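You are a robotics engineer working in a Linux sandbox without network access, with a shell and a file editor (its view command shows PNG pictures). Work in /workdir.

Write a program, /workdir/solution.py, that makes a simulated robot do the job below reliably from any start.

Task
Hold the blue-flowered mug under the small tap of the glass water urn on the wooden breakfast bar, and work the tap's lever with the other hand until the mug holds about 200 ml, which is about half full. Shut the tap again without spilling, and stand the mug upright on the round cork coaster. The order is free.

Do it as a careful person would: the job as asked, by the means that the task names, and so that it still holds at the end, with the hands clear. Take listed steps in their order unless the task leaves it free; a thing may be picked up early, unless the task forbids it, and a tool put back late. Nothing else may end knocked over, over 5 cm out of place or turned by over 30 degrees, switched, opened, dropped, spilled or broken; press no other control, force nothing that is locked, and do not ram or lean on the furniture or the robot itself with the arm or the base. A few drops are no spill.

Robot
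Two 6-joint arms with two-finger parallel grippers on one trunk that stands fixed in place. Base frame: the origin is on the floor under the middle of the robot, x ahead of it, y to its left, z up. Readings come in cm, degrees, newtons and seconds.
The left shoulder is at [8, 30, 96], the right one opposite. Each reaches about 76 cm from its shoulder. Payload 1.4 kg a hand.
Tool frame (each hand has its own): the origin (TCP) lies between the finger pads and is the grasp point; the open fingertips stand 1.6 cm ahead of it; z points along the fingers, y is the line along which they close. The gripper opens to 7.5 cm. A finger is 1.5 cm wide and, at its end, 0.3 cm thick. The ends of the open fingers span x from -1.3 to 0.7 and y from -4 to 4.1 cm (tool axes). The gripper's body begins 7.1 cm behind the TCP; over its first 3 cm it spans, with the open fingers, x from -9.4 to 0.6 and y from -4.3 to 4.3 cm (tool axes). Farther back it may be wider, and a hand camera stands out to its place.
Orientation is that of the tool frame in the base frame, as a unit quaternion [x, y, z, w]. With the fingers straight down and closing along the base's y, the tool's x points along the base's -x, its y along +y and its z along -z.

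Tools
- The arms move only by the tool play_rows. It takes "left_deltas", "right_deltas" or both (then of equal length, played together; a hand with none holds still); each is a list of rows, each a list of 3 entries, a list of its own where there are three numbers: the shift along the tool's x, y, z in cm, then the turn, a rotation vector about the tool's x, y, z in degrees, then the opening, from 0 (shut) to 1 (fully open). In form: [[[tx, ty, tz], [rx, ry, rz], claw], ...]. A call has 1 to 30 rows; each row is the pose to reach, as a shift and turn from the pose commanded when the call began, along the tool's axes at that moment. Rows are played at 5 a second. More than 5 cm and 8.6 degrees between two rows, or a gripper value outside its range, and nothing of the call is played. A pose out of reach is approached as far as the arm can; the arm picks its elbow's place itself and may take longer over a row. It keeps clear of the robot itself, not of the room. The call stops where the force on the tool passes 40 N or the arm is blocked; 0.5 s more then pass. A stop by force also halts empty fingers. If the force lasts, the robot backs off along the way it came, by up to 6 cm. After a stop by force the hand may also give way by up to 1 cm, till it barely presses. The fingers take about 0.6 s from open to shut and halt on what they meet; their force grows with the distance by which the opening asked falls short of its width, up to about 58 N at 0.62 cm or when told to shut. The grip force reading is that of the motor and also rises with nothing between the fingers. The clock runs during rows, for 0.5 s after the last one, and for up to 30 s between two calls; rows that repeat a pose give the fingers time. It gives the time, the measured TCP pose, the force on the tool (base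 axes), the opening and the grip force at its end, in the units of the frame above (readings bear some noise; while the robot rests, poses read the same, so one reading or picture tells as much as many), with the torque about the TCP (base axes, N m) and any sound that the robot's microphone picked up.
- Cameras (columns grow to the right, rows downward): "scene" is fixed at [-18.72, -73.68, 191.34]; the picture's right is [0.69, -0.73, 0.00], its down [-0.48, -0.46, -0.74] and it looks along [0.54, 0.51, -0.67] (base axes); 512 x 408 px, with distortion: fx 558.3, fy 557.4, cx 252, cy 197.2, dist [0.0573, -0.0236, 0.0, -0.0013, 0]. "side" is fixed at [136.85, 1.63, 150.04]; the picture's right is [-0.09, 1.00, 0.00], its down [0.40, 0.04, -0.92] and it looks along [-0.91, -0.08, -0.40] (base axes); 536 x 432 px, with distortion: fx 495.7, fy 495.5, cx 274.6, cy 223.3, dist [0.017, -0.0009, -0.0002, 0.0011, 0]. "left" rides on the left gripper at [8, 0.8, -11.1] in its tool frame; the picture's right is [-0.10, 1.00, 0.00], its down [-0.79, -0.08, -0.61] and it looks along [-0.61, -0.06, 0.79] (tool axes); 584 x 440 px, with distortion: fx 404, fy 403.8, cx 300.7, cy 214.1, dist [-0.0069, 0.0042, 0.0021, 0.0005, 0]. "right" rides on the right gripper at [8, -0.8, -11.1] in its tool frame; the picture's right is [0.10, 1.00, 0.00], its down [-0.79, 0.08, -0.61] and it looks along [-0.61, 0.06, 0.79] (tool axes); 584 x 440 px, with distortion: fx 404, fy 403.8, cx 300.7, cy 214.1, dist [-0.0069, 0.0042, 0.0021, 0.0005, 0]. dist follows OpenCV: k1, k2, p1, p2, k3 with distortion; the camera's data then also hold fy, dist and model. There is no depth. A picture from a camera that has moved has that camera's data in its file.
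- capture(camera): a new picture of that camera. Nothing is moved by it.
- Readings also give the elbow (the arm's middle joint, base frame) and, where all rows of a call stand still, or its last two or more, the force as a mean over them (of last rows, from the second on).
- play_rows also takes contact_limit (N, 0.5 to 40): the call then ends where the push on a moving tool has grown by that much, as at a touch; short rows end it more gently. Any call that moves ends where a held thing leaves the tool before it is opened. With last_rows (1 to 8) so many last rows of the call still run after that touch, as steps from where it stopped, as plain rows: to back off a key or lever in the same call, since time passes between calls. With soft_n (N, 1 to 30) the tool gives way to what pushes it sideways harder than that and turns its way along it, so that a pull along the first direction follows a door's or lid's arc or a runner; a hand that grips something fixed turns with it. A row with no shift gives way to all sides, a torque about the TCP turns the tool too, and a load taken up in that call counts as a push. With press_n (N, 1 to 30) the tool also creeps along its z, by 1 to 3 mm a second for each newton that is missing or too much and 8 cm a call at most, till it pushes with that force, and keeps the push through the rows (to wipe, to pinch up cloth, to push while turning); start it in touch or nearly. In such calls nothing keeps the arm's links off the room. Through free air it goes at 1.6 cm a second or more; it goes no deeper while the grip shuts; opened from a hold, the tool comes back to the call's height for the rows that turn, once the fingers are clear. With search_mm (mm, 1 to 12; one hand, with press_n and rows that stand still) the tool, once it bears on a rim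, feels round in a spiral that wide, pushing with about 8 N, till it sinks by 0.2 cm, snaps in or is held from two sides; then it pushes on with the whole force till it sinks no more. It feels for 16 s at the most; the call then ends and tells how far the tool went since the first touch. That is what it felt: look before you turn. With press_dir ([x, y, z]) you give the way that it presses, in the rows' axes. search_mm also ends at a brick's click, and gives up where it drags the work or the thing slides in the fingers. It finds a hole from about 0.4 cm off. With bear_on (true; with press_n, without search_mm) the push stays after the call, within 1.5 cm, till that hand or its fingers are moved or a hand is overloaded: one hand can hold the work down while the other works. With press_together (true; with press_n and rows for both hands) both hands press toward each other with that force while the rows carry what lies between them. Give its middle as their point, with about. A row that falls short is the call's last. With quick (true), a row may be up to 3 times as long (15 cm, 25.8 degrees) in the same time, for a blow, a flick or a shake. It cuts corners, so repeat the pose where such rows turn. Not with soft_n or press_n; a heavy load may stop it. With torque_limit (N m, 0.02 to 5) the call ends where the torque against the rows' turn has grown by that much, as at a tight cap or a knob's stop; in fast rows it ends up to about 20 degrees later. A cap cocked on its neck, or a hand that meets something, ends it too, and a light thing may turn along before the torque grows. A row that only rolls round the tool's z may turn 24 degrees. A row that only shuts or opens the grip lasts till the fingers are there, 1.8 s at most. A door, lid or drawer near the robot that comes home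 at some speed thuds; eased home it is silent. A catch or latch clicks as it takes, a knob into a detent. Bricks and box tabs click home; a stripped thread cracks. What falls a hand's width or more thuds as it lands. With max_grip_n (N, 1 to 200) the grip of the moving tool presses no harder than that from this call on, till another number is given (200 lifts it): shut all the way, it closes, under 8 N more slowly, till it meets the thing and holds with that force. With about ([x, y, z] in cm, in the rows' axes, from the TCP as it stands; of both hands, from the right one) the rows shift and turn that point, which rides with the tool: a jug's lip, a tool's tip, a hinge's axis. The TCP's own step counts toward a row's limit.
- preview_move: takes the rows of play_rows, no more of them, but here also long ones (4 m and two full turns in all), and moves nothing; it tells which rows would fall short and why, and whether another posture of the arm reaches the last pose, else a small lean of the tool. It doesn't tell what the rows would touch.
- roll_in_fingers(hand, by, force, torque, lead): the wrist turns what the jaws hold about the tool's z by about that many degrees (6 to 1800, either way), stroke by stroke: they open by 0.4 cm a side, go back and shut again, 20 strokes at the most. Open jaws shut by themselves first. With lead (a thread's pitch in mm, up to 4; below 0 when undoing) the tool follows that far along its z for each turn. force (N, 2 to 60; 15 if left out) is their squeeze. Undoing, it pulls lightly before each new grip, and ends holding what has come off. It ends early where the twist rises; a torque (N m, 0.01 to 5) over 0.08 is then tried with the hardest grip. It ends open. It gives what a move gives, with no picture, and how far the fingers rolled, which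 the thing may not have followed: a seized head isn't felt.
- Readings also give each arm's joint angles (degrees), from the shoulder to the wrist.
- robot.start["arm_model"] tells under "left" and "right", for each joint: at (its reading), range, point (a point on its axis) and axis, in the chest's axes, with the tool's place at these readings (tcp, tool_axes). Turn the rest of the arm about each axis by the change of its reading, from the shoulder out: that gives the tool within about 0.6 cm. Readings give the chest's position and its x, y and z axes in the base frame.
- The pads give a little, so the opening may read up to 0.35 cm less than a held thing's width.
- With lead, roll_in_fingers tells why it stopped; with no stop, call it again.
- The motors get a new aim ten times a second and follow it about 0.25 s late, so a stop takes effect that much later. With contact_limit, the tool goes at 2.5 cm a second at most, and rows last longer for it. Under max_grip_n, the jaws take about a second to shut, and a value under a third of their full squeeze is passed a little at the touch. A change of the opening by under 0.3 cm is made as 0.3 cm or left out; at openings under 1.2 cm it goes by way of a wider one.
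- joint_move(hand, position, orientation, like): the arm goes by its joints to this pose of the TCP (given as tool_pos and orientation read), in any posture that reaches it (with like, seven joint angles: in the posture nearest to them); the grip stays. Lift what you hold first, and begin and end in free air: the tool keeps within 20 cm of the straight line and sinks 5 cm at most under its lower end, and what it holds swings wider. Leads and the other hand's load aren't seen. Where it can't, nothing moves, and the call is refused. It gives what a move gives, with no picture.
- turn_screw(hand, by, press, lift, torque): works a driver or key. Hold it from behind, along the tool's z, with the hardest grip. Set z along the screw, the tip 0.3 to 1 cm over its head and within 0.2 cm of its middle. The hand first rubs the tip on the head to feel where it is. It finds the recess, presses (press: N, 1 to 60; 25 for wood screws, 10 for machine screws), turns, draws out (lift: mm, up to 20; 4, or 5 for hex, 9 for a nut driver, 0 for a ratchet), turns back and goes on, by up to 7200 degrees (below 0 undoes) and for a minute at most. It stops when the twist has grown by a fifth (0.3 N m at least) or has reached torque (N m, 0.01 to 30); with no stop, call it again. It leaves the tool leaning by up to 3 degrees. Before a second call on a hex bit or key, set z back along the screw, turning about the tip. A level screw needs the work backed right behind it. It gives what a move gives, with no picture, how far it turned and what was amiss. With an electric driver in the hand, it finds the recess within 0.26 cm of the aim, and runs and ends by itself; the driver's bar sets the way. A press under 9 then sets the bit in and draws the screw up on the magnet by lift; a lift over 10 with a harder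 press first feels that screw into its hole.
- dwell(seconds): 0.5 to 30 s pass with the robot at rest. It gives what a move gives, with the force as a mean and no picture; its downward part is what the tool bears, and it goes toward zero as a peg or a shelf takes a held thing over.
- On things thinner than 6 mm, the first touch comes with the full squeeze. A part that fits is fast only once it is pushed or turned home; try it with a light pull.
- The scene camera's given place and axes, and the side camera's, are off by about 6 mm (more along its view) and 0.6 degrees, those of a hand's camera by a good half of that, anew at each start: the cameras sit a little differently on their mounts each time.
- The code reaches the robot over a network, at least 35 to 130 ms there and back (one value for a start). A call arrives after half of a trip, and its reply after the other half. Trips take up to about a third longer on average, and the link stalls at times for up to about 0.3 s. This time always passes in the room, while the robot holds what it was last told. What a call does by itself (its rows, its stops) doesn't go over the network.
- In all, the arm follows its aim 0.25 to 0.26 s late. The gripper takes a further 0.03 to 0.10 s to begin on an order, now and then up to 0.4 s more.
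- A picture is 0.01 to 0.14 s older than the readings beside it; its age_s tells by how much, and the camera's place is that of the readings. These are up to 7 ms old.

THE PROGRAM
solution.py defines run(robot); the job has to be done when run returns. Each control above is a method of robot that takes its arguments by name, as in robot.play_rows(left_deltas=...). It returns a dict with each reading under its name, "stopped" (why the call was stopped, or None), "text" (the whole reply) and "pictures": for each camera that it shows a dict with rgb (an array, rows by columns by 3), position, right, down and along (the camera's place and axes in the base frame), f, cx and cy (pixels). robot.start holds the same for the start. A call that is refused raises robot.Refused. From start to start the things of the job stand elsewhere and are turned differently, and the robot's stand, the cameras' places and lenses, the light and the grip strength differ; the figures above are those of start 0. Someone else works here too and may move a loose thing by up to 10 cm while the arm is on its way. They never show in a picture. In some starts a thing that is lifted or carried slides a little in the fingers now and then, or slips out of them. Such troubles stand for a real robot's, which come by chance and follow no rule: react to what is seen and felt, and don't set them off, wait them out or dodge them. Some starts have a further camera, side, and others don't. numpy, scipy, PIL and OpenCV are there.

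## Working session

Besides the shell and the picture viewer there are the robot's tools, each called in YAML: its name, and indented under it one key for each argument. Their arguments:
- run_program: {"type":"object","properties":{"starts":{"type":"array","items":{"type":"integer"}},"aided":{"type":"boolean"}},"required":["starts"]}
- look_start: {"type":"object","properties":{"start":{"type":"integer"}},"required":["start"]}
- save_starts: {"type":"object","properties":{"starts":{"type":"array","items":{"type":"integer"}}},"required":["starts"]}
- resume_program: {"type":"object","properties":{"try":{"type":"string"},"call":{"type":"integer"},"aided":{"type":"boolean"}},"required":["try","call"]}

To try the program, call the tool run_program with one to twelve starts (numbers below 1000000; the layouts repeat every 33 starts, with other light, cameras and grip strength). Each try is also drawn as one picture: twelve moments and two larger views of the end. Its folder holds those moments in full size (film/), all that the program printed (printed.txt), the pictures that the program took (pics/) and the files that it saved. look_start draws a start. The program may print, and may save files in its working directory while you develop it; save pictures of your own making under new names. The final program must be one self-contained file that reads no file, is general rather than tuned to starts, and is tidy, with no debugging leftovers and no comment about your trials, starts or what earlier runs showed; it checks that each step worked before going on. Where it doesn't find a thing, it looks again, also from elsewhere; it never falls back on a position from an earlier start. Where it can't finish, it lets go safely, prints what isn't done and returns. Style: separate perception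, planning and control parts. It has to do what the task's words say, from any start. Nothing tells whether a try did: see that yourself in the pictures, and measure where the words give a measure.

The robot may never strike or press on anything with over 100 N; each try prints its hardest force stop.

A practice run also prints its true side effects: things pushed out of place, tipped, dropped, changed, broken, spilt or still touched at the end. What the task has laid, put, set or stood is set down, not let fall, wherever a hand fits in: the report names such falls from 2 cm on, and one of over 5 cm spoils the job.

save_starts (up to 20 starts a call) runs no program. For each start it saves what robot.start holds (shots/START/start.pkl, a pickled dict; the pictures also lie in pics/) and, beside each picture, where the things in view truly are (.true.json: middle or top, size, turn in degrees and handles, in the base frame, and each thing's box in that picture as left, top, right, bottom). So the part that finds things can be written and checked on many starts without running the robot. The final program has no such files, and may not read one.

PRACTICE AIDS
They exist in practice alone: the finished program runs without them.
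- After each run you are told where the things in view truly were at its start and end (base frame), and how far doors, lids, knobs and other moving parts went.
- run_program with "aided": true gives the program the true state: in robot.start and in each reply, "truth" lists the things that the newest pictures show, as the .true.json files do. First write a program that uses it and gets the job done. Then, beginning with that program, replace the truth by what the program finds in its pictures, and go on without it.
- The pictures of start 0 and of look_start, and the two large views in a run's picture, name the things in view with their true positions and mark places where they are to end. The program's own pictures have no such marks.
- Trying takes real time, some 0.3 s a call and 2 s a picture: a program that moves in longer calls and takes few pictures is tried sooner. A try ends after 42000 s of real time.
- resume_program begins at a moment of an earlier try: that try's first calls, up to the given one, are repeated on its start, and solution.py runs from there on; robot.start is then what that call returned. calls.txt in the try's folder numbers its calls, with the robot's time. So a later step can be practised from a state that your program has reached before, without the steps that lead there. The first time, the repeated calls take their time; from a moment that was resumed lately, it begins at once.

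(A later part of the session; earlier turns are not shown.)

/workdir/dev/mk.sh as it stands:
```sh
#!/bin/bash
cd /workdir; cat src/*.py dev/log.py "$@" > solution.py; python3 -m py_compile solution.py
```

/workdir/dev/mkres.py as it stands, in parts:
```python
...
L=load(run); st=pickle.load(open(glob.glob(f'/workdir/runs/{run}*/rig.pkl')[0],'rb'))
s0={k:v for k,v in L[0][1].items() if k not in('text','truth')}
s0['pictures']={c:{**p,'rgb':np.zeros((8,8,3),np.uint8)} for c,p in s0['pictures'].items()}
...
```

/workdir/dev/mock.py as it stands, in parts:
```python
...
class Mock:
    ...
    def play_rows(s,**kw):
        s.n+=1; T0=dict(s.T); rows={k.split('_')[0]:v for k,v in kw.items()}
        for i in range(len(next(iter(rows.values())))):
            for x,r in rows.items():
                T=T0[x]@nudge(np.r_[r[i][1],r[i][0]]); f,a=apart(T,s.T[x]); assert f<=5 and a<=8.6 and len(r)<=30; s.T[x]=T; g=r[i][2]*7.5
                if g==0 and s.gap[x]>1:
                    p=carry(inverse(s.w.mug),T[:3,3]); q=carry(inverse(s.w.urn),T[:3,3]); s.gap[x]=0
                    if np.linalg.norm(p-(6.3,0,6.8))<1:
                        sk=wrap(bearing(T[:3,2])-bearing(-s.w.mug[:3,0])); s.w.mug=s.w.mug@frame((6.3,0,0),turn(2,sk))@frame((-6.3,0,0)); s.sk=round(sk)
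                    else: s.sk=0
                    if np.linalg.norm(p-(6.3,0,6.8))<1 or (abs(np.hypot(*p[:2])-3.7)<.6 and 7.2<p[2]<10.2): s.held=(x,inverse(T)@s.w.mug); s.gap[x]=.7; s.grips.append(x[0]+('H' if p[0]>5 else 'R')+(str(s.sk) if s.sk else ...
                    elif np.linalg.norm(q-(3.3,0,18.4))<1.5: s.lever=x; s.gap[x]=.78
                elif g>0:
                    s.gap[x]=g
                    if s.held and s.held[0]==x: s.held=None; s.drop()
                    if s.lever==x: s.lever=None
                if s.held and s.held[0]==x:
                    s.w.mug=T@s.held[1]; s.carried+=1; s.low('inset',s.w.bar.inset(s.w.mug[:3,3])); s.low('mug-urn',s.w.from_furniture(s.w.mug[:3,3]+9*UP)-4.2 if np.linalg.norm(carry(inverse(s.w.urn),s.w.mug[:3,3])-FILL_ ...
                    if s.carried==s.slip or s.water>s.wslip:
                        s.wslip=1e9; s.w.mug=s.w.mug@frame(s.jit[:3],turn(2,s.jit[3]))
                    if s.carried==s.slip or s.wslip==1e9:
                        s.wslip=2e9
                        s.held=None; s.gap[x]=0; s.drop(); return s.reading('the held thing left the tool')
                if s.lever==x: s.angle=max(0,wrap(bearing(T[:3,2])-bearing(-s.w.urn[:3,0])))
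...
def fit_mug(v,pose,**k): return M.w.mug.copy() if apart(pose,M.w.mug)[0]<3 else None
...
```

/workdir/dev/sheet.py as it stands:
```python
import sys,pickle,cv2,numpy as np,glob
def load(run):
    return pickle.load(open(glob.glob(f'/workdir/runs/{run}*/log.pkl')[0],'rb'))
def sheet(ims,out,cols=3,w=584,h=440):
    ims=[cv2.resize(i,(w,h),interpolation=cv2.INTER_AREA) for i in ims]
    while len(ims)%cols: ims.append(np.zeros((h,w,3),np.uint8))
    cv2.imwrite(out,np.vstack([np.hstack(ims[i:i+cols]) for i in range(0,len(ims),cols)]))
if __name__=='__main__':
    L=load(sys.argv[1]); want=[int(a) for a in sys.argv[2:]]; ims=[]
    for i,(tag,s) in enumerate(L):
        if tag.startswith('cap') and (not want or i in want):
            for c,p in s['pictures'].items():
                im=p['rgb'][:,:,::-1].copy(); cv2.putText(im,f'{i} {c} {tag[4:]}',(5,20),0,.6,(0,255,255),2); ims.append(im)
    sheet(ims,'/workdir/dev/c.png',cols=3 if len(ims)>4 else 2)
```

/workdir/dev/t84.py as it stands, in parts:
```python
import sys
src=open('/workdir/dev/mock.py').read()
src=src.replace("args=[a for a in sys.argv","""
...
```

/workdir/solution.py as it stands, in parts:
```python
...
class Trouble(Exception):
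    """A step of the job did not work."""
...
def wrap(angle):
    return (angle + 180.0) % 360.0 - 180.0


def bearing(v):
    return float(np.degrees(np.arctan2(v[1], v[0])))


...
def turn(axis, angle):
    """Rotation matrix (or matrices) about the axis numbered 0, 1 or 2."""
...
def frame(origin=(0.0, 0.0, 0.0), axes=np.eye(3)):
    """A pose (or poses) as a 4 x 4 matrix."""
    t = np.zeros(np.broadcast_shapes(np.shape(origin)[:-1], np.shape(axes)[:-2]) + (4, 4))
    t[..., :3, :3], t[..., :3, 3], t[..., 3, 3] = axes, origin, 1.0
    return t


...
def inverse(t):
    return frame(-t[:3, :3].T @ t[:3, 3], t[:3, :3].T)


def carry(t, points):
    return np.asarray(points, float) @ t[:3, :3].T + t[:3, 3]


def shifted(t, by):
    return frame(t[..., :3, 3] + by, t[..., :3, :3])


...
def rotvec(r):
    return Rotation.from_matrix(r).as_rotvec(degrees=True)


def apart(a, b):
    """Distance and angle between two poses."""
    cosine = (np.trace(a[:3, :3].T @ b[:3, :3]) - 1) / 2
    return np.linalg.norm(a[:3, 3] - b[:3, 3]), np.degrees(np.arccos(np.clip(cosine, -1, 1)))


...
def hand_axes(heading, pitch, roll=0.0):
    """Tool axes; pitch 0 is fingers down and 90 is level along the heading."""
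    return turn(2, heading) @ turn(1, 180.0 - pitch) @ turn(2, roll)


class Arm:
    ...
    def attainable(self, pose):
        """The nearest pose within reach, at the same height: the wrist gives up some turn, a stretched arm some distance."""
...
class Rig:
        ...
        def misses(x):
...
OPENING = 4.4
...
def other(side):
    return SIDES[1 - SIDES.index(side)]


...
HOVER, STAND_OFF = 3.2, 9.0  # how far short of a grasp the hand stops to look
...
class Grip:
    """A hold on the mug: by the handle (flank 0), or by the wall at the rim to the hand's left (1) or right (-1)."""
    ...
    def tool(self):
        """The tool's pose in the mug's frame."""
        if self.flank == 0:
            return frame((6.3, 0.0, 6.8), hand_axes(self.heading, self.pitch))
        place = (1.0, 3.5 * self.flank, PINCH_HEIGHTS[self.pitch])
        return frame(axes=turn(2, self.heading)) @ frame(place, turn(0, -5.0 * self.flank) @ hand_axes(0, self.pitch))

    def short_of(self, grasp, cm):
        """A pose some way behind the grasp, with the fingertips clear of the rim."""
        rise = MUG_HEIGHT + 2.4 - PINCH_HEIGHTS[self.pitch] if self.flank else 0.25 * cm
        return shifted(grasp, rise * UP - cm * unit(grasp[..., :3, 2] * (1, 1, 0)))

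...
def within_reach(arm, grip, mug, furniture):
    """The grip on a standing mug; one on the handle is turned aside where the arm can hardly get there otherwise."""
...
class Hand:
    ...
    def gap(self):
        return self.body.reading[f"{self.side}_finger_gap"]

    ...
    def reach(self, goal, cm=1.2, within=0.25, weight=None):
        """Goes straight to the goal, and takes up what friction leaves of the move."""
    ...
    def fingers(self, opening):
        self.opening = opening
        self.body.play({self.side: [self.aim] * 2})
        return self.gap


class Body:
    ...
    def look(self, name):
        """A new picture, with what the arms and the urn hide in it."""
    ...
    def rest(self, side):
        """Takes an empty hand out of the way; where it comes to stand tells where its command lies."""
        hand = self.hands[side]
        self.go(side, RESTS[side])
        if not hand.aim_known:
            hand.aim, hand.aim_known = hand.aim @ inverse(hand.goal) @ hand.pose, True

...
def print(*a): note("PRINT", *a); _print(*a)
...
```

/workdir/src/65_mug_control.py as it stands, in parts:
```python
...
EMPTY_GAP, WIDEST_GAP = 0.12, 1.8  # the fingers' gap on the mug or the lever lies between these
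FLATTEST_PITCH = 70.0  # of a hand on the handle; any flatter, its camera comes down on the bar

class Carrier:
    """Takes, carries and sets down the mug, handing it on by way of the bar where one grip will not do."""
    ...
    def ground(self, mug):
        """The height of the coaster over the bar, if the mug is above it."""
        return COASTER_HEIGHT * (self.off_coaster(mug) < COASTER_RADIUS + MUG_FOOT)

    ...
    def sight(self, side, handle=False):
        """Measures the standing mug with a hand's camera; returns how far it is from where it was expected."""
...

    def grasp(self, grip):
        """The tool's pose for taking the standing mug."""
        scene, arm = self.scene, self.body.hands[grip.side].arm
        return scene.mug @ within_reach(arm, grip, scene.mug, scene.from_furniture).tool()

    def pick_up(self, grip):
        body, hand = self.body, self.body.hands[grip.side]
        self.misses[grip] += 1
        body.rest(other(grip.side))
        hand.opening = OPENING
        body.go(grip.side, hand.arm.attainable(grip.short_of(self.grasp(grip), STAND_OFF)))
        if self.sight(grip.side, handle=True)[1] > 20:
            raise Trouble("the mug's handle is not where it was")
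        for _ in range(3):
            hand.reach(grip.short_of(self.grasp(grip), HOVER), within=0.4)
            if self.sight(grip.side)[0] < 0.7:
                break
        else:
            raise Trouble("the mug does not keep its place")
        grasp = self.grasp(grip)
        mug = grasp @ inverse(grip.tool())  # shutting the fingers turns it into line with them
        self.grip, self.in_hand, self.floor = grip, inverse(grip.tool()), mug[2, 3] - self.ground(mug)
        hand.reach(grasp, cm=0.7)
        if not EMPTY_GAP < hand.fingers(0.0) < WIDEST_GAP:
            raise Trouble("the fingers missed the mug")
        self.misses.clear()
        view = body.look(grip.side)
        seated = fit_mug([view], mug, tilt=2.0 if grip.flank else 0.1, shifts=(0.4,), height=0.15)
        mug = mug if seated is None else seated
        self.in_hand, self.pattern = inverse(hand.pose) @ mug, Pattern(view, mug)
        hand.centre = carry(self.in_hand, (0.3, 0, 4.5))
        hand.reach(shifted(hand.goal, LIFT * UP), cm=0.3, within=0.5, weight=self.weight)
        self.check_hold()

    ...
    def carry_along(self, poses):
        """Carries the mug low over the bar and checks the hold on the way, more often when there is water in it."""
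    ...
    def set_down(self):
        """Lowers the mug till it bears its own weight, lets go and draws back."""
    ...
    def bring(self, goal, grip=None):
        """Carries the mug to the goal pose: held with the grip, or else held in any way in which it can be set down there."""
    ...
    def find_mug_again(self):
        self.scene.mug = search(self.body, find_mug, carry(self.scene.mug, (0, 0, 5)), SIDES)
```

```bash
cd /workdir; grep -n "pick_up\|find_mug_again\|PRINT\| pour \|stand_on\|legs" runs/042_start286/out.txt | cut -c1-170; grep -n "find_mug_again" -A3 runs/042_start286/out.txt | grep look | cut -c1-120; tail -2 runs/042_start286/out.txt; grep -o "in hand.*" runs/042_start286/out.txt | head -3
```

```text
42:   legs 164 [('l', 65, 0, 180, [52.0, 6.0], 108)]
43:#25 [39.8] pick_up Grip(side='left', pitch=65, flank=0, heading=180.0)
86:#47 [72.4] pour 100.0
111:#65 [107.2] pour 103.13277780917953
128:PRINT Could not fill the mug this time, as the mug has slipped.
131:#85 [153.0] find_mug_again
144:   legs 676 [('l', 62, -1, 180, [52.0, 8.0], 106), ('l', 65, 0, 180, [52.0, 6.0], 106)]
145:#93 [170.6] pick_up Grip(side='left', pitch=62, flank=-1, heading=180.0)
183:   legs 75 [('l', 65, 0, 180, [52.0, 6.0], 95)]
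184:#116 [197.8] pick_up Grip(side='left', pitch=65, flank=0, heading=180.0)
209:PRINT Could not fill the mug this time, as the mug has slipped.
212:#135 [225.5] find_mug_again
225:   legs 223 [('l', 65, 0, 180, [52.0, 6.0], 97)]
226:#143 [243.0] pick_up Grip(side='left', pitch=65, flank=0, heading=180.0)
256:PRINT Could not fill the mug this time, as the mug has slipped.
259:#165 [273.8] find_mug_again
272:   legs 368 [('l', 65, 0, 180, [52.0, 6.0], 94)]
273:#173 [291.3] pick_up Grip(side='left', pitch=65, flank=0, heading=180.0)
286:PRINT Could not fill the mug this time, as the mug is not where it was.
288:#180 [303.2] find_mug_again
301:   legs 368 [('l', 65, 0, 180, [52.0, 6.0], 94)]
302:#188 [320.8] pick_up Grip(side='left', pitch=65, flank=0, heading=180.0)
315:PRINT Could not fill the mug this time, as the mug is not where it was.
317:#195 [332.8] find_mug_again
330:   legs 448 [('l', 65, 0, 180, [52.0, 6.0], 94)]
331:#203 [350.3] pick_up Grip(side='left', pitch=65, flank=0, heading=180.0)
344:PRINT Could not fill the mug this time, as the mug is not where it was.
346:#210 [362.2] find_mug_again
359:   legs 458 [('l', 55, 0, 180, [52.0, 6.0], 109), ('l', 65, 0, 180, [52.0, 6.0], 109)]
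360:#218 [379.7] pick_up Grip(side='left', pitch=55, flank=0, heading=180.0)
398:   legs 63 [('l', 65, 0, 180, [52.0, 6.0], 109)]
399:#241 [406.9] pick_up Grip(side='left', pitch=65, flank=0, heading=180.0)
436:#263 [433.4] stand_on_coaster
437:   legs 118 [('l', 65, 0, 180, [52.0, 24.0], 125)]
467:PRINT The mug stands on the coaster with about 208 ml of water.
132-  #87 [157.3] look left TRUE mug [53.17  8.   95.  ] yaw 92.0 tilt 0 lever -0.0
133-  #90 [166.1] look right TRUE mug [53.17  8.   95.  ] yaw 92.0 tilt 0 lever -0.0
134-  #92 [170.6] look scene TRUE mug [53.17  8.   95.  ] yaw 92.0 tilt 0 lever -0.0
213-  #137 [229.8] look left TRUE mug [53.34  6.21 95.  ] yaw 97.0 tilt 0 lever -0.0
214-  #140 [238.6] look right TRUE mug [53.34  6.21 95.  ] yaw 97.0 tilt 0 lever -0.0
215-  #142 [243.0] look scene TRUE mug [53.34  6.21 95.  ] yaw 97.0 tilt 0 lever -0.0
260-  #167 [278.1] look left TRUE mug [52.97  6.61 95.  ] yaw 95.0 tilt 0 lever -0.0
261-  #170 [286.9] look right TRUE mug [52.97  6.61 95.  ] yaw 95.0 tilt 0 lever -0.0
262-  #172 [291.3] look scene TRUE mug [52.97  6.61 95.  ] yaw 95.0 tilt 0 lever -0.0
289-  #182 [307.6] look left TRUE mug [52.97  6.61 95.  ] yaw 95.0 tilt 0 lever -0.0
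290-  #185 [316.3] look right TRUE mug [52.97  6.61 95.  ] yaw 95.0 tilt 0 lever -0.0
291-  #187 [320.8] look scene TRUE mug [52.97  6.61 95.  ] yaw 95.0 tilt 0 lever -0.0
318-  #197 [337.1] look left TRUE mug [52.97  6.61 95.  ] yaw 95.0 tilt 0 lever -0.0
319-  #200 [345.9] look right TRUE mug [52.97  6.61 95.  ] yaw 95.0 tilt 0 lever -0.0
320-  #202 [350.3] look scene TRUE mug [52.97  6.61 95.  ] yaw 95.0 tilt 0 lever -0.0
347-  #212 [366.5] look left TRUE mug [52.97  6.61 95.  ] yaw 95.0 tilt 0 lever -0.0
348-  #215 [375.3] look right TRUE mug [52.97  6.61 95.  ] yaw 95.0 tilt 0 lever -0.0
349-  #217 [379.7] look scene TRUE mug [52.97  6.61 95.  ] yaw 95.0 tilt 0 lever -0.0
PRINT The mug stands on the coaster with about 208 ml of water.
END 472.7 285 121
in hand [-0.11  0.    0.09] [-0.07 -0.05  0.43]
in hand [-0.11 -0.    0.07] [-0.12 -0.18  0.42]
in hand [-0.07 -0.06  0.05] [-0.13 -0.31  0.75]
```

```bash
cd /workdir; python3 - <<'EOF'
p='/workdir/src/65_mug_control.py'; s=open(p).read()
old=s[s.index("    def grasp(self, grip):"):s.index("        if not EMPTY_GAP < hand.fingers(0.0)")]
new='''    def approach(self, grip):
        """Brings the open fingers round the standing mug's handle or wall, looking on the way."""
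        scene, hand = self.scene, self.body.hands[grip.side]

        def grasp():
            return scene.mug @ within_reach(hand.arm, grip, scene.mug, scene.from_furniture).tool()

        hand.opening = OPENING
        self.body.go(grip.side, hand.arm.attainable(grip.short_of(grasp(), STAND_OFF)))
        if self.sight(grip.side, handle=True)[1] > 20:
            raise Trouble("the mug's handle is not where it was")
        for _ in range(3):
            hand.reach(grip.short_of(grasp(), HOVER), within=0.4)
            if self.sight(grip.side)[0] < 0.7:
                break
        else:
            raise Trouble("the mug does not keep its place")
        self.grip, self.in_hand, self.floor = grip, inverse(grip.tool()), scene.mug[2, 3] - self.ground(scene.mug)
        hand.reach(grasp(), cm=0.7)
        in_line = frame(scene.mug[:3, 3], (grasp() @ self.in_hand)[:3, :3])
        if apart(in_line, scene.mug)[1] > 2:  # turned with loose fingers, since shutting them would jerk it round
            hand.fingers(LOOSE_GAP)
            hand.reach(in_line @ grip.tool(), cm=0.3)
            scene.mug = in_line

    def pick_up(self, grip):
        body, hand = self.body, self.body.hands[grip.side]
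        self.misses[grip] += 1
        body.rest(other(grip.side))
        self.approach(grip)
'''
s=s.replace(old,new)
s=s.replace('''        view = body.look(grip.side)
        seated = fit_mug([view], mug, tilt=2.0 if grip.flank else 0.1, shifts=(0.4,), height=0.15)
        mug = mug if seated is None else seated
''','''        view = body.look(grip.side)
        seated = fit_mug([view], self.scene.mug, tilt=2.0 if grip.flank else 0.1, shifts=(0.4,), height=0.15)
        mug = self.scene.mug if seated is None else seated
''')
s=s.replace('''FLATTEST_PITCH = 70.0''','''LOOSE_GAP = 1.7
FLATTEST_PITCH = 70.0''')
open(p,'w').write(s)
p='/workdir/dev/mock.py'; s=open(p).read()
s=s.replace("""                elif g>0:
                    s.gap[x]=g""","""                elif g>0:
                    s.gap[x]=g
                    if g<2 and np.linalg.norm(carry(inverse(s.w.mug),T[:3,3])-(6.3,0,6.8))<1.2:
                        d=wrap(bearing(T[:3,3]-s.w.mug[:3,3])-bearing(s.w.mug[:3,0])); s.w.mug=s.w.mug@frame(axes=turn(2,d)); s.turned=getattr(s,'turned',0)+d""")
s=s.replace("s.sk=round(sk)","s.sk=round(sk+getattr(s,'turned',0)); s.turned=0")
open(p,'w').write(s)
EOF
cat > dev/e22.py <<'EOF'


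POINT = [6.3, 6.8]
_tool = Grip.tool
def _t(self):
    return frame((POINT[0], 0.0, POINT[1]), hand_axes(self.heading, self.pitch)) if self.flank == 0 else _tool(self)
Grip.tool = _t


def go(robot, body):
    c = Carrier(body); c.water = 205.0; scene = body.scene
    home = frame((49.0, 13.0, 95.0), turn(2, 130))
    c.find_mug_again()
    for _ in range(5):
        try:
            c.bring(home, Grip("left", 55)); c.set_down(); break
        except Trouble as t:
            print("setup", t); c.set_down(); body.rest("left"); c.find_mug_again()
    for rep in range(2):
        for x, z, pitch in [(6.3, 6.8, 55), (7.3, 7.0, 55), (6.8, 5.6, 55), (5.9, 4.3, 55), (5.9, 7.8, 55), (6.9, 8.0, 55), (5.7, 6.6, 55), (6.3, 6.8, 65)]:
            POINT[:] = x, z
            grip = Grip("left", pitch); out = []
            slide = lambda: out.append(round(rotvec((grip.tool() @ c.in_hand)[:3, :3])[1], 1))
            try:
                c.sight("left", handle=True)
                c.pick_up(grip); gap = c.hand.gap; slide()
                for way in ((0, -6, 0), (0, 0, 0)):
                    c.carry_along([shifted(home, way)]); slide()
            except Trouble as t:
                out.append(str(t))
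            print("RESULT", x, z, pitch, gap, out)
            c.set_down()
            try:
                c.sight("left", handle=True)
            except Trouble:
                body.rest("left"); c.find_mug_again(); body.go("left", grip.short_of(scene.mug @ grip.tool(), STAND_OFF))
EOF
python3 dev/mkres.py 042_start286 135 e22.py; wc -l solution.py
```

```text
1978 solution.py
```

resume_program:
  try: "042_start286"
  call: 135
  aided: true

```text
start 286: the program crashed; ended at 352 s after 92 calls; force stops 0; side effects: none; picture: runs/044_start286/film.png
truly, at the start (base frame, cm): floral mug middle [59.9, -14.3, 100.0], turned 167.0 degrees; cork coaster middle [53.3, 23.7, 95.3], turned 8.0 degrees; water filter urn tap middle [54.6, 6.0, 113.1], turned to 0.0 degrees (shut 0.0, open 80.0)
truly, at the end (base frame, cm): floral mug middle [48.6, 14.3, 100.2], turned 126.0 degrees; cork coaster middle [53.3, 23.7, 95.3], turned 8.0 degrees; water filter urn tap middle [54.6, 6.0, 113.1], turned to -0.0 degrees (shut 0.0, open 80.0); water filter urn middle [66.2, 6.0, 107.5], turned -90.0 degrees
truly, parts that move: water filter urn tap turns from 0 (shut) to 80 (open) degrees: 0 at the start, 0 to 34.2 on the way, -0 at the end
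setup the mug has slipped
Traceback (most recent call last):
  File "solution.py", line 1924, in run
    _run(r)
    ~~~~^^^
  File "solution.py", line 1942, in _run
    go(robot, body)
    ~~^^^^^^^^^^^^^
  File "solution.py", line 1973, in go
    print("RESULT", x, z, pitch, gap, out)
                                 ^^^
UnboundLocalError: cannot access local variable 'gap' where it is not associated with a value
```

```bash
cd /workdir; cat > dev/o2.sh <<'EOF'
#!/bin/bash
grep -v "look scene\|look side\|^left_\|^right_\|^chest\|look left$\|look right$\|fit_mug \['s\|__init__\| reach " /workdir/runs/$1*/out.txt | sed 's/  */ /g; s/TRUE mug/T/; s/ lever -\?0.0$//; s/\[ /[/g; s/Grip(side=//; s/floor [0-9.]* //' | cut -c1-170 | grep -v "^ fit_mug [0-9]\|find_mug [0-9]" | tail -n +${2:-1} | head -${3:-400}
EOF
bash dev/o2.sh 044 | head -100
```

```text
#0 [0.0] find_mug_again
 #2 [229.8] look left T [53.34 6.21 95. ] yaw 97.0 tilt 0
 #5 [238.6] look right T [53.34 6.21 95. ] yaw 97.0 tilt 0
 fit_mug ['left'] [-0. -0. -0.1 0.03 0.01] 0.93 88 1.0 48.0
 fit_mug ['right'] [0.01 0.01 -0.06 -0.03 0.1 ] 0.87 86 1.0 48.0
 handle 97.0 0.62 -0.34
 legs 382 [('l', 65, 0, 180, [49.0, 13.0], 127), ('l', 55, 0, 180, [49.0, 13.0], 127)]
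#8 [243.1] pick_up 'left', pitch=65, flank=0, heading=180.0)
 #10 [248.3] look left T [53.34 6.21 95. ] yaw 97.0 tilt 0
 fit_mug ['left'] [0. 0. -0.1 -0.81 -0.61] 0.52 78 1.0 46.0
 fit_mug ['left'] [0. 0. 0.03 -0.01 -0.02] 0.5 78 1.0 46.0
 handle 0.0 0.66 0.23
 #12 [248.3] sight [52.74 6.53 94.91] yaw 97 tilt 0.0
 #14 [250.8] look left T [53.34 6.21 95. ] yaw 97.0 tilt 0
 fit_mug ['left'] [0. -0. 0.17 -0.05 -0.03] 0.49 64 1.0 42.0
 #14 [250.8] sight [52.77 6.7 94.88] yaw 97 tilt 0.0
 #16 [253.9] fingers left 0.0 gap 0.76 F [4.9, 0.9, 1.3] off [-0.06 -0.21 -0.07]
 #17 [253.9] look left T [53.34 6.21 95. ] yaw 97.0 tilt 0
 fit_mug ['left'] [0. 0. -0.09 -0.01 -0.02] 0.51 70 1.0 37.0
 #20 [257.1] look left T [53.44 6.11 96.9 ] yaw 97.0 tilt 1
 pattern [0.35 -0.18 0.07 -0. -0.02 -0.01] 1.0 811
 #20 [257.1] check_hold [52.92 6.97 96.48] yaw 97 tilt 0.5 in hand [0.07 -0.06 0.1 ] [0.13 0.4 0.01]
#20 [257.1] carry_along
 #22 [259.5] look left T [51.15 9.65 96.5 ] yaw 112.0 tilt 3
 pattern [-0.49 4.08 -0.09 0.06 0.01 0. ] 0.98 811
 #22 [259.5] check_hold [50.43 10.63 95.96] yaw 112 tilt 3.5 in hand [0.59 -0.14 -0.38] [0.01 -3.68 0.5 ]
 #24 [261.9] look left T [49.48 12.58 97. ] yaw 126.0 tilt 1
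 pattern [0.03 0.73 0.05 0. -0.01 -0. ] 0.98 811
 #24 [261.9] check_hold [48.6 13.11 96.42] yaw 127 tilt 0.7 in hand [0.68 -0.12 -0.46] [-0.03 -4.41 0.46]
#25 [263.0] set_down
 #28 [268.5] fingers left 4.4 gap 4.43 F [-0.3, -0.5, 0.8] off [-0.16 0.01 -0.05]
 #30 [271.3] look left T [49.48 12.38 95. ] yaw 126.0 tilt 0
 fit_mug ['left'] [-0. 0. 0.74 0.23 -0.12] 0.82 62 1.0 48.0
 fit_mug ['left'] [-0. 0. 0.1 -0.01 -0.02] 0.84 62 1.0 48.0
 handle -1.0 0.75 0.04
 #32 [271.3] sight [48.37 13.45 94.77] yaw 126 tilt 0.0
 legs 50 [('l', 55, 0, 180, [49.0, 13.0], 126)]
#32 [271.3] pick_up 'left', pitch=55, flank=0, heading=180.0)
 #34 [273.7] look left T [49.48 12.38 95. ] yaw 126.0 tilt 0
 fit_mug ['left'] [0. 0. -0.19 0.24 0.18] 0.87 73 1.0 46.0
 fit_mug ['left'] [0. 0. -0. 0. 0.] 0.87 73 1.0 46.0
 handle -1.0 0.76 -0.02
 #36 [273.7] sight [48.29 13.16 94.94] yaw 125 tilt 0.0
 #38 [276.2] look left T [49.48 12.38 95. ] yaw 126.0 tilt 0
 fit_mug ['left'] [0. 0. -0.35 -0.06 -0.07] 0.95 55 1.0 41.0
 #38 [276.2] sight [48.54 12.9 94.88] yaw 125 tilt 0.0
 #40 [279.8] fingers left 0.0 gap 0.79 F [-3.1, 1.5, -0.3] off [0.01 -0.12 -0.02]
 #41 [279.8] look left T [49.48 12.38 95. ] yaw 126.0 tilt 0
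 fit_mug ['left'] [0. 0. -0.13 -0.05 -0.06] 0.77 66 1.0 30.0
 #43 [281.9] look left T [49.45 12.36 95.8 ] yaw 125.0 tilt 10
 pattern [0.51 10.9 0.09 0.06 -0. 0.03] 0.98 750
 #43 [281.9] check_hold [47.77 13.97 95.19] yaw 124 tilt 11.1 in hand [1.34 -0.05 -1.14] [0.29 -10.52 -0.24]
#43 [281.9] carry_along
 #45 [284.3] look left T [49.89 12.47 95.9 ] yaw 130.0 tilt 9
 pattern [0.34 9.53 0.12 0.04 0.01 0.16] 0.95 750
PRINT setup the mug has slipped
#45 [284.3] set_down
 #48 [289.9] fingers left 4.4 gap 4.39 F [-1.1, 0.3, 1.4] off [0.24 -0.12 0.52]
#50 [295.4] find_mug_again
 #52 [300.1] look left T [49.79 12.92 95. ] yaw 123.0 tilt 0
 #55 [309.9] look right T [49.79 12.92 95. ] yaw 123.0 tilt 0
 fit_mug ['left'] [-0. -0. -0.06 0.03 0.05] 0.85 88 1.0 48.0
 fit_mug ['right'] [0. 0.01 -0.09 -0.2 0.21] 0.87 82 1.0 48.0
 handle 122.0 0.72 -0.33
 legs 49 [('l', 55, 0, 180, [49.0, 13.0], 122)]
#58 [314.7] pick_up 'left', pitch=55, flank=0, heading=180.0)
 #60 [318.6] look left T [49.79 12.92 95. ] yaw 123.0 tilt 0
 fit_mug ['left'] [0.01 0. 0.15 -0.54 -0.57] 0.92 73 1.0 42.0
 fit_mug ['left'] [0.01 0. -0. -0. -0. ] 0.92 73 1.0 42.0
 handle 0.0 0.78 -0.01
 #62 [318.6] sight [48.68 13.62 94.95] yaw 122 tilt 0.0
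 #64 [321.1] look left T [49.79 12.92 95. ] yaw 123.0 tilt 0
 fit_mug ['left'] [0. 0. -0.26 -0.05 -0.12] 0.9 56 1.0 42.0
 #64 [321.1] sight [48.86 13.42 94.84] yaw 122 tilt 0.0
 #66 [324.4] fingers left 0.0 gap 0.74 F [0.4, 1.1, 1.5] off [0.24 -0.13 0.25]
 #67 [324.4] look left T [49.83 12.99 95. ] yaw 121.0 tilt 0
 fit_mug ['left'] [0. 0. -0.14 -0.05 -0.01] 0.8 69 1.0 33.0
 #71 [328.6] look left T [49.73 12.79 96.9 ] yaw 121.0 tilt 1
 pattern [-0.46 0.34 -0.04 0. 0.01 0. ] 1.0 787
 #71 [328.6] check_hold [48.78 13.4 96.46] yaw 122 tilt 0.1 in hand [0.16 0.02 -0.32] [0.26 -0.53 0.83]
#71 [328.6] carry_along
 #73 [330.6] look left T [49.93 12.22 96.7 ] yaw 128.0 tilt 1
 pattern [0.4 -0.07 0.04 -0. -0.02 -0.01] 1.0 787
 #73 [330.6] check_hold [48.72 12.69 96.22] yaw 129 tilt 0.7 in hand [0.16 0.1 -0.3 ] [0.46 -0.47 0.48]
#74 [331.7] set_down
 #77 [337.7] fingers left 4.4 gap 4.45 F [-0.9, -0.4, -0.2] off [-0.03 -0.33 0.12]
 #79 [340.3] look left T [49.86 12.15 95. ] yaw 129.0 tilt 0
 fit_mug ['left'] [0. 0. 0.23 0.29 0.05] 0.93 75 1.0 44.0
 fit_mug ['left'] [0. 0. 0. -0. 0.] 0.93 75 1.0 44.0
 handle -2.0 0.77 -0.02
 #81 [340.3] sight [48.63 12.99 94.89] yaw 128 tilt 0.0
#81 [340.3] pick_up 'left', pitch=55, flank=0, heading=180.0)
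 #83 [341.9] look left T [49.86 12.15 95. ] yaw 129.0 tilt 0
 fit_mug ['left'] [0. 0. -0.02 -0.15 0.01] 0.93 73 1.0 45.0
 fit_mug ['left'] [0. 0. 0. -0. 0.] 0.93 73 1.0 45.0
 handle 0.0 0.77 -0.03
 #85 [341.9] sight [48.76 13.06 94.9 ] yaw 128 tilt 0.0
 #87 [344.6] look left T [49.86 12.15 95. ] yaw 129.0 tilt 0
 fit_mug ['left'] [0. 0. -0.44 0.15 -0.06] 0.96 54 1.0 41.0
 #87 [344.6] sight [48.92 12.62 94.84] yaw 128 tilt 0.0
```

```bash
cd /workdir; bash dev/o2.sh 044 100 | head -20; cd dev; python3 sheet.py 044 17 41 43 67 71 87
```

```text
 #87 [344.6] sight [48.92 12.62 94.84] yaw 128 tilt 0.0
 #89 [348.4] fingers left 0.0 gap 0.76 F [-1.0, 1.3, -0.4] off [0.08 -0.26 0.03]
 #90 [348.4] look left T [49.83 12.12 95. ] yaw 128.0 tilt 0
 fit_mug ['left'] [0. 0. -0.15 0.03 -0.03] 0.75 67 1.0 31.0
STOP 92 stopped in row 2 (left hand): the held thing left the tool; the commanded pose is now the measured one
Traceback (most recent call last):
 File "solution.py", line 1924, in run
 _run(r)
 ~~~~^^^
 File "solution.py", line 1942, in _run
 go(robot, body)
 ~~^^^^^^^^^^^^^
 File "solution.py", line 1973, in go
 print("RESULT", x, z, pitch, gap, out)
 ^^^
UnboundLocalError: cannot access local variable 'gap' where it is not associated with a value

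END 351.9 93 41
```

View /workdir/dev/c.png

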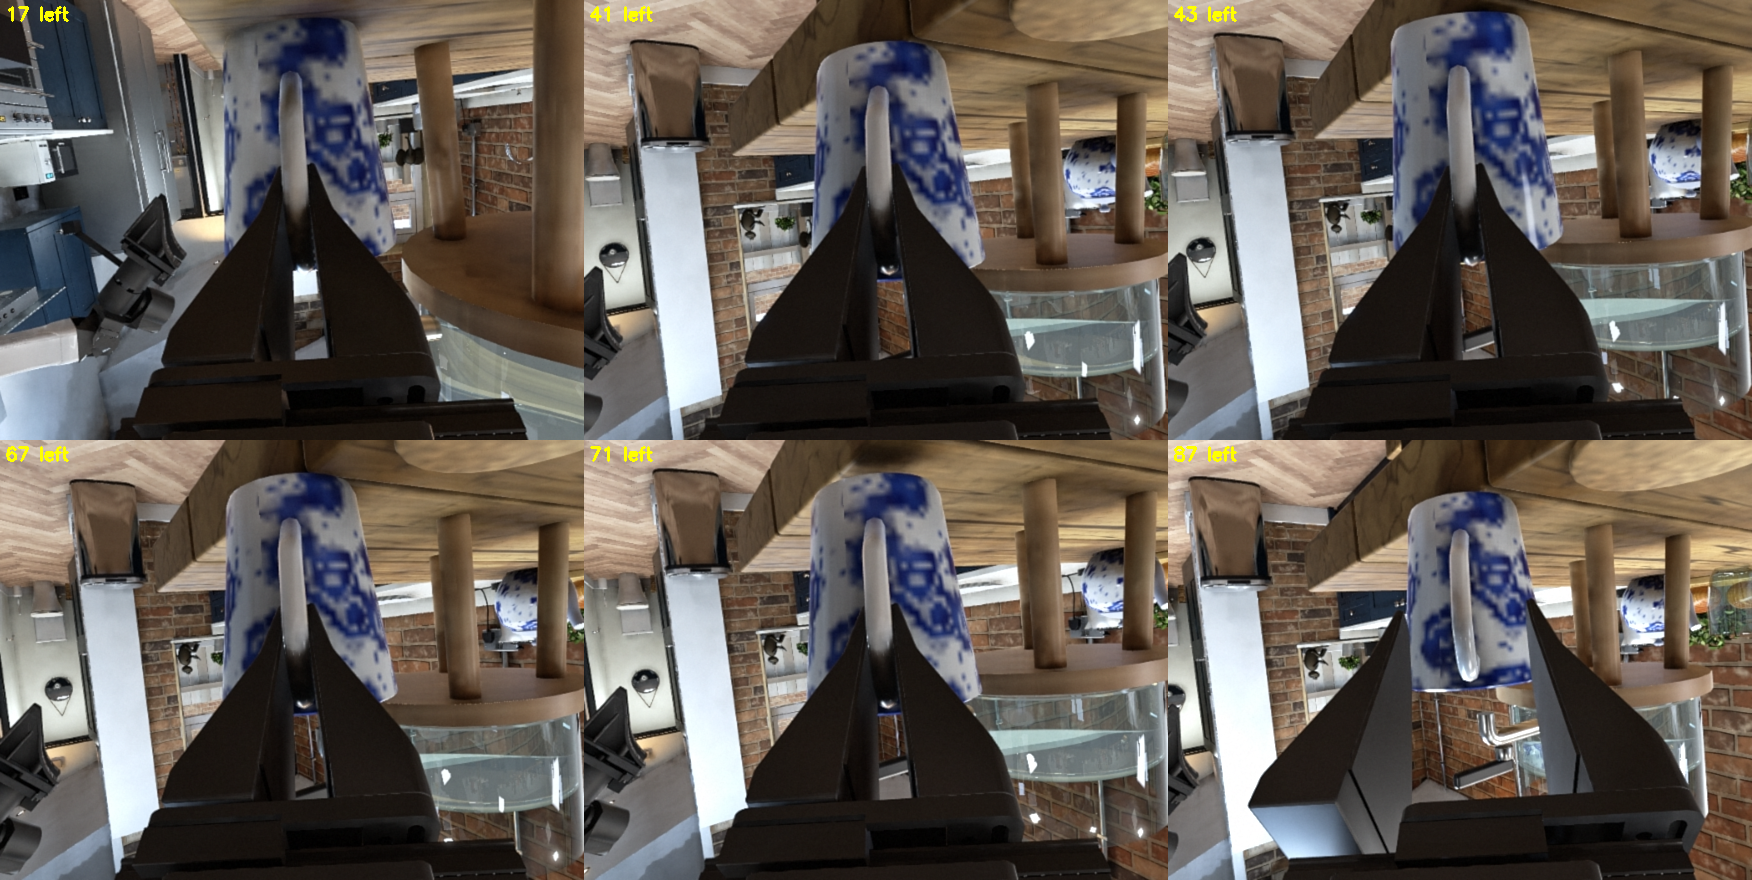

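```bash
cd /workdir; python3 - <<'EOF'
p='/workdir/dev/e22.py'; s=open(p).read()
s=s.replace('out = []\n','out = []; gap = None\n')
s=s.replace('[(6.3, 6.8, 55), (7.3, 7.0, 55), (6.8, 5.6, 55), (5.9, 4.3, 55), (5.9, 7.8, 55), (6.9, 8.0, 55), (5.7, 6.6, 55), (6.3, 6.8, 65)]','[(5.8, 6.6, 55), (6.7, 7.0, 55), (5.8, 7.5, 55), (6.0, 5.8, 55), (5.8, 4.5, 55), (6.3, 7.8, 55), (5.8, 6.6, 65), (6.3, 6.8, 65)]')
s=s.replace("c.pick_up(grip); gap = c.hand.gap; slide()","c.pick_up(grip); gap = c.hand.gap; out.append((grip.tool() @ c.in_hand)[:3, 3]); slide()")
s=s.replace('''    c.find_mug_again()
    for _ in range(5):
        try:
            c.bring(home, Grip("left", 55)); c.set_down(); break
        except Trouble as t:
            print("setup", t); c.set_down(); body.rest("left"); c.find_mug_again()
''','''    body.rest("left"); c.find_mug_again(); body.go("left", Grip("left", 55).short_of(scene.mug @ Grip("left", 55).tool(), STAND_OFF))
''')
open(p,'w').write(s)
EOF
sed -n 75,82p runs/044_start286/calls.txt; sed -n 205,216p runs/044_start286/calls.txt; wc -l runs/044_start286/calls.txt
```

```text
75 129.4 s play_rows
76 131.3 s play_rows
77 132.5 s play_rows
78 134.1 s play_rows
79 134.2 s capture
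80 135.7 s play_rows
81 137.5 s play_rows
82 139.5 s play_rows
205 328.6 s play_rows
206 328.7 s capture
207 330.6 s play_rows
208 330.6 s capture
209 331.7 s play_rows
210 333.8 s play_rows
211 335.7 s play_rows
212 337.7 s play_rows
213 340.3 s play_rows
214 340.4 s capture
215 340.6 s capture
216 340.7 s capture
227 runs/044_start286/calls.txt
```

```bash
cd /workdir; python3 - <<'EOF'
p='/workdir/dev/mkres.py'; s=open(p).read()
s=s.replace("s0={k:v for k,v in L[0][1].items()","s0={k:v for k,v in (load(sys.argv[4]) if len(sys.argv)>4 else L)[0][1].items()")
open(p,'w').write(s)
EOF
python3 dev/mkres.py 044_start286 78 e22.py 042_start286; wc -l solution.py
```

```text
1973 solution.py
```

resume_program:
  try: "044_start286"
  call: 213
  aided: true

```text
start 286: the program crashed; ended at 528 s after 126 calls; force stops 0; side effects: mug broken; spilled 209 ml or g; something was spilt; picture: runs/045_start286/film.png
truly, at the start (base frame, cm): floral mug middle [59.9, -14.3, 100.0], turned 167.0 degrees; cork coaster middle [53.3, 23.7, 95.3], turned 8.0 degrees; water filter urn tap middle [54.6, 6.0, 113.1], turned to 0.0 degrees (shut 0.0, open 80.0)
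truly, at the end (base frame, cm): floral mug middle [-1111.8, -716.5, -6004.0], turned 24.0 degrees; cork coaster middle [53.3, 23.7, 95.3], turned 8.0 degrees; water filter urn tap middle [54.6, 6.0, 113.1], turned to -0.0 degrees (shut 0.0, open 80.0)
truly, parts that move: water filter urn tap turns from 0 (shut) to 80 (open) degrees: 0 at the start, 0 to 0 on the way, -0 at the end
RESULT 5.8 6.6 55 None ['the mug has slipped']
RESULT 6.7 7.0 55 0.79 [array([ 0.82, -0.09, -0.86]), -8.2, -8.6, -8.6]
RESULT 5.8 7.5 55 0.76 [array([ 1.71,  0.08, -1.2 ]), -11.8, 'the mug has slipped']
Traceback (most recent call last):
  File "solution.py", line 1971, in go
    c.sight("left", handle=True)
    ~~~~~~~^^^^^^^^^^^^^^^^^^^^^
  File "solution.py", line 1897, in g
    out = f(self, *a, **k)
  File "solution.py", line 1535, in sight
    raise Trouble("the mug is not where it was")
<run_path>.Trouble: the mug is not where it was

During handling of the above exception, another exception occurred:

Traceback (most recent call last):
  File "solution.py", line 1924, in run
    _run(r)
    ~~~~^^^
  File "solution.py", line 1942, in _run
    go(robot, body)
    ~~^^^^^^^^^^^^^
  File "solution.py", line 1973, in go
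    body.rest("left"); c.find_mug_again(); body.go("left", grip.short_of(scene.mug @ grip.tool(), STAND_OFF))
                       ~~~~~~~~~~~~~~~~^^
  File "solution.py", line 1897, in g
    out = f(self, *a, **k)
  File "solution.py", line 1679, in find_mug_again
    self.scene.mug = search(self.body, find_mug, carry(self.scene.mug, (0, 0, 5)), SIDES)
                     ~~~~~~^^^^^^^^^^^^^^^^^^^^^^^^^^^^^^^^^^^^^^^^^^^^^^^^^^^^^^^^^^^^^^
  File "solution.py", line 1479, in search
    raise Trouble("a thing is not to be seen on the bar")
<run_path>.Trouble: a thing is not to be seen on the bar
```

```bash
cd /workdir; bash dev/o2.sh 045 | grep -v "^ fit_mug\|^ handle" | head -100 | cut -c1-150
```

```text
#1 [343.7] find_mug_again
 #3 [348.4] look left T [50.71 12.39 95. ] yaw 131.0 tilt 0
 #6 [358.3] look right T [50.71 12.39 95. ] yaw 131.0 tilt 0
 #11 [366.1] look left T [50.71 12.39 95. ] yaw 131.0 tilt 0
 #13 [366.1] sight [49.41 13.06 94.94] yaw 129 tilt 0.0
#13 [366.1] pick_up 'left', pitch=55, flank=0, heading=180.0)
 #15 [367.7] look left T [50.71 12.39 95. ] yaw 131.0 tilt 0
 #17 [367.7] sight [49.53 13.23 94.9 ] yaw 129 tilt 0.0
 #19 [369.9] look left T [50.71 12.39 95. ] yaw 131.0 tilt 0
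 #19 [369.9] sight [49.68 12.84 94.84] yaw 129 tilt 0.0
 #23 [375.7] fingers left 0.0 gap 0.77 F [-0.4, -0.4, 0.4] off [-0.17 0.14 -0.2 ]
 #24 [375.7] look left T [50.71 12.39 95. ] yaw 131.0 tilt 0
 #30 [382.1] look left T [50.96 12.25 96.3 ] yaw 129.0 tilt 19
 pattern [0. 0. 0. 0. 0. 0.] 0.06 706
PRINT RESULT 5.8 6.6 55 None ['the mug has slipped']
#30 [382.1] set_down
 #33 [387.4] fingers left 4.4 gap 4.37 F [3.4, 1.0, 1.8] off [-0.61 0.81 -2.67]
 #35 [390.6] look left T [51.63 12.32 95. ] yaw 128.0 tilt 0
 #37 [390.6] sight [50.29 13.27 94.8 ] yaw 128 tilt 0.0
 #38 [390.6] look left T [51.63 12.32 95. ] yaw 128.0 tilt 0
 #40 [390.6] sight [50.29 13.27 94.8 ] yaw 128 tilt 0.0
#40 [390.6] pick_up 'left', pitch=55, flank=0, heading=180.0)
 #42 [393.1] look left T [51.63 12.32 95. ] yaw 128.0 tilt 0
 #44 [393.1] sight [50.52 13.19 94.97] yaw 128 tilt 0.0
 #46 [395.6] look left T [51.63 12.32 95. ] yaw 128.0 tilt 0
 #46 [395.6] sight [50.64 12.76 94.86] yaw 128 tilt 0.0
 #50 [401.1] fingers left 0.0 gap 0.79 F [2.3, 0.7, 0.6] off [-0.15 0.07 -0.15]
 #51 [401.1] look left T [51.66 12.35 95. ] yaw 129.0 tilt 0
 #54 [404.3] look left T [51.73 12.12 96.2 ] yaw 128.0 tilt 8
 pattern [0.64 8.59 0.02 0.07 -0.01 0.03] 0.99 743
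 #54 [404.3] check_hold [50.09 13.25 95.65] yaw 127 tilt 8.0 in hand [0.82 -0.09 -0.86] [-0.05 -8.22 -0.7 ]
#54 [404.3] carry_along
 #56 [406.7] look left T [50.66 9.15 96.4 ] yaw 129.0 tilt 4
 pattern [0. 0.27 0.07 -0. -0. 0.01] 0.99 743
 #56 [406.7] check_hold [49.27 9.95 95.76] yaw 128 tilt 4.6 in hand [0.85 -0.09 -0.89] [-0.11 -8.49 -0.75]
 #58 [409.0] look left T [49.79 6.27 96.9 ] yaw 130.0 tilt 0
 pattern [-0.02 0.07 0.04 -0. -0. -0. ] 0.99 743
 #58 [409.0] check_hold [48.6 6.77 96.28] yaw 129 tilt 0.3 in hand [0.86 -0.09 -0.9 ] [-0.16 -8.56 -0.75]
#60 [411.2] carry_along
 #62 [413.8] look left T [50.21 12.49 96.7 ] yaw 131.0 tilt 1
 pattern [-0.02 0.02 0.08 -0. 0. 0. ] 0.99 743
 #62 [413.8] check_hold [49.16 13.25 96.11] yaw 131 tilt 0.0 in hand [0.85 -0.1 -0.9 ] [-0.23 -8.58 -0.77]
PRINT RESULT 6.7 7.0 55 0.79 [array([0.82, -0.09, -0.86]), -8.2, -8.6, -8.6]
#64 [415.9] set_down
 #67 [421.8] fingers left 4.4 gap 4.39 F [0.2, -0.5, -0.4] off [0.05 -0.22 0.09]
 #69 [424.4] look left T [49.79 12.27 95. ] yaw 130.0 tilt 0
 #71 [424.4] sight [48.61 13.1 94.88] yaw 129 tilt 0.0
 #72 [424.4] look left T [49.79 12.27 95. ] yaw 130.0 tilt 0
 #74 [424.4] sight [48.61 13.1 94.88] yaw 129 tilt 0.0
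#74 [424.4] pick_up 'left', pitch=55, flank=0, heading=180.0)
 #76 [426.6] look left T [49.79 12.27 95. ] yaw 130.0 tilt 0
 #78 [426.6] sight [48.52 12.91 94.93] yaw 129 tilt 0.0
 #80 [429.1] look left T [49.79 12.27 95. ] yaw 130.0 tilt 0
 #80 [429.1] sight [48.78 12.72 94.88] yaw 129 tilt 0.0
 #83 [433.5] fingers left 0.0 gap 0.76 F [0.5, 0.2, 0.1] off [0.14 0.06 0.14]
 #84 [433.5] look left T [49.76 12.25 95. ] yaw 129.0 tilt 0
 #86 [435.6] look left T [49.29 13.17 96. ] yaw 130.0 tilt 14
 pattern [0.17 11.58 -0.32 0.04 -0.02 -0.06] 0.96 863
 #86 [435.6] check_hold [47.65 14.26 95.31] yaw 129 tilt 12.1 in hand [1.71 0.08 -1.2 ] [0.48 -11.82 -0.25]
#86 [435.6] carry_along
 #88 [438.0] look left T [49.19 10.47 96.2 ] yaw 130.0 tilt 18
 pattern [-0.26 7.35 0.05 0.01 -0.01 -0.06] 0.91 863
PRINT RESULT 5.8 7.5 55 0.76 [array([1.71, 0.08, -1.2 ]), -11.8, 'the mug has slipped']
#88 [438.0] set_down
 #91 [444.2] fingers left 4.4 gap 4.37 F [0.2, -0.4, 0.2] off [0.37 -0.06 1.15]
SOUND 92 ['heard: crash']
 #93 [447.0] look left T [-1113.63 -717.31 -6009. ] yaw 24.0 tilt 147
#94 [449.9] find_mug_again
 #96 [454.8] look left T [-1113.63 -717.31 -6009. ] yaw 24.0 tilt 147
 #99 [464.2] look right T [-1113.63 -717.31 -6009. ] yaw 24.0 tilt 147
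 #104 [474.3] look left T [-1113.63 -717.31 -6009. ] yaw 24.0 tilt 147
 #107 [485.3] look right T [-1113.63 -717.31 -6009. ] yaw 24.0 tilt 147
 find_mug -0.02
 #112 [495.8] look left T [-1113.63 -717.31 -6009. ] yaw 24.0 tilt 147
 #115 [505.4] look right T [-1113.63 -717.31 -6009. ] yaw 24.0 tilt 147
 #120 [514.2] look left T [-1113.63 -717.31 -6009. ] yaw 24.0 tilt 147
 #123 [522.8] look right T [-1113.63 -717.31 -6009. ] yaw 24.0 tilt 147
Traceback (most recent call last):
 File "solution.py", line 1971, in go
 c.sight("left", handle=True)
 ~~~~~~~^^^^^^^^^^^^^^^^^^^^^
 File "solution.py", line 1897, in g
 out = f(self, *a, **k)
 File "solution.py", line 1535, in sight
 raise Trouble("the mug is not where it was")
<run_path>.Trouble: the mug is not where it was

During handling of the above exception, another exception occurred:

Traceback (most recent call last):
 File "solution.py", line 1924, in run
 _run(r)
 ~~~~^^^
 File "solution.py", line 1942, in _run
 go(robot, body)
 ~~^^^^^^^^^^^^^
 File "solution.py", line 1973, in go
 body.rest("left"); c.find_mug_again(); body.go("left", grip.short_of(scene.mug @ grip.tool(), STAND_OFF))
 ~~~~~~~~~~~~~~~~^^
 File "solution.py", line 1897, in g
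```

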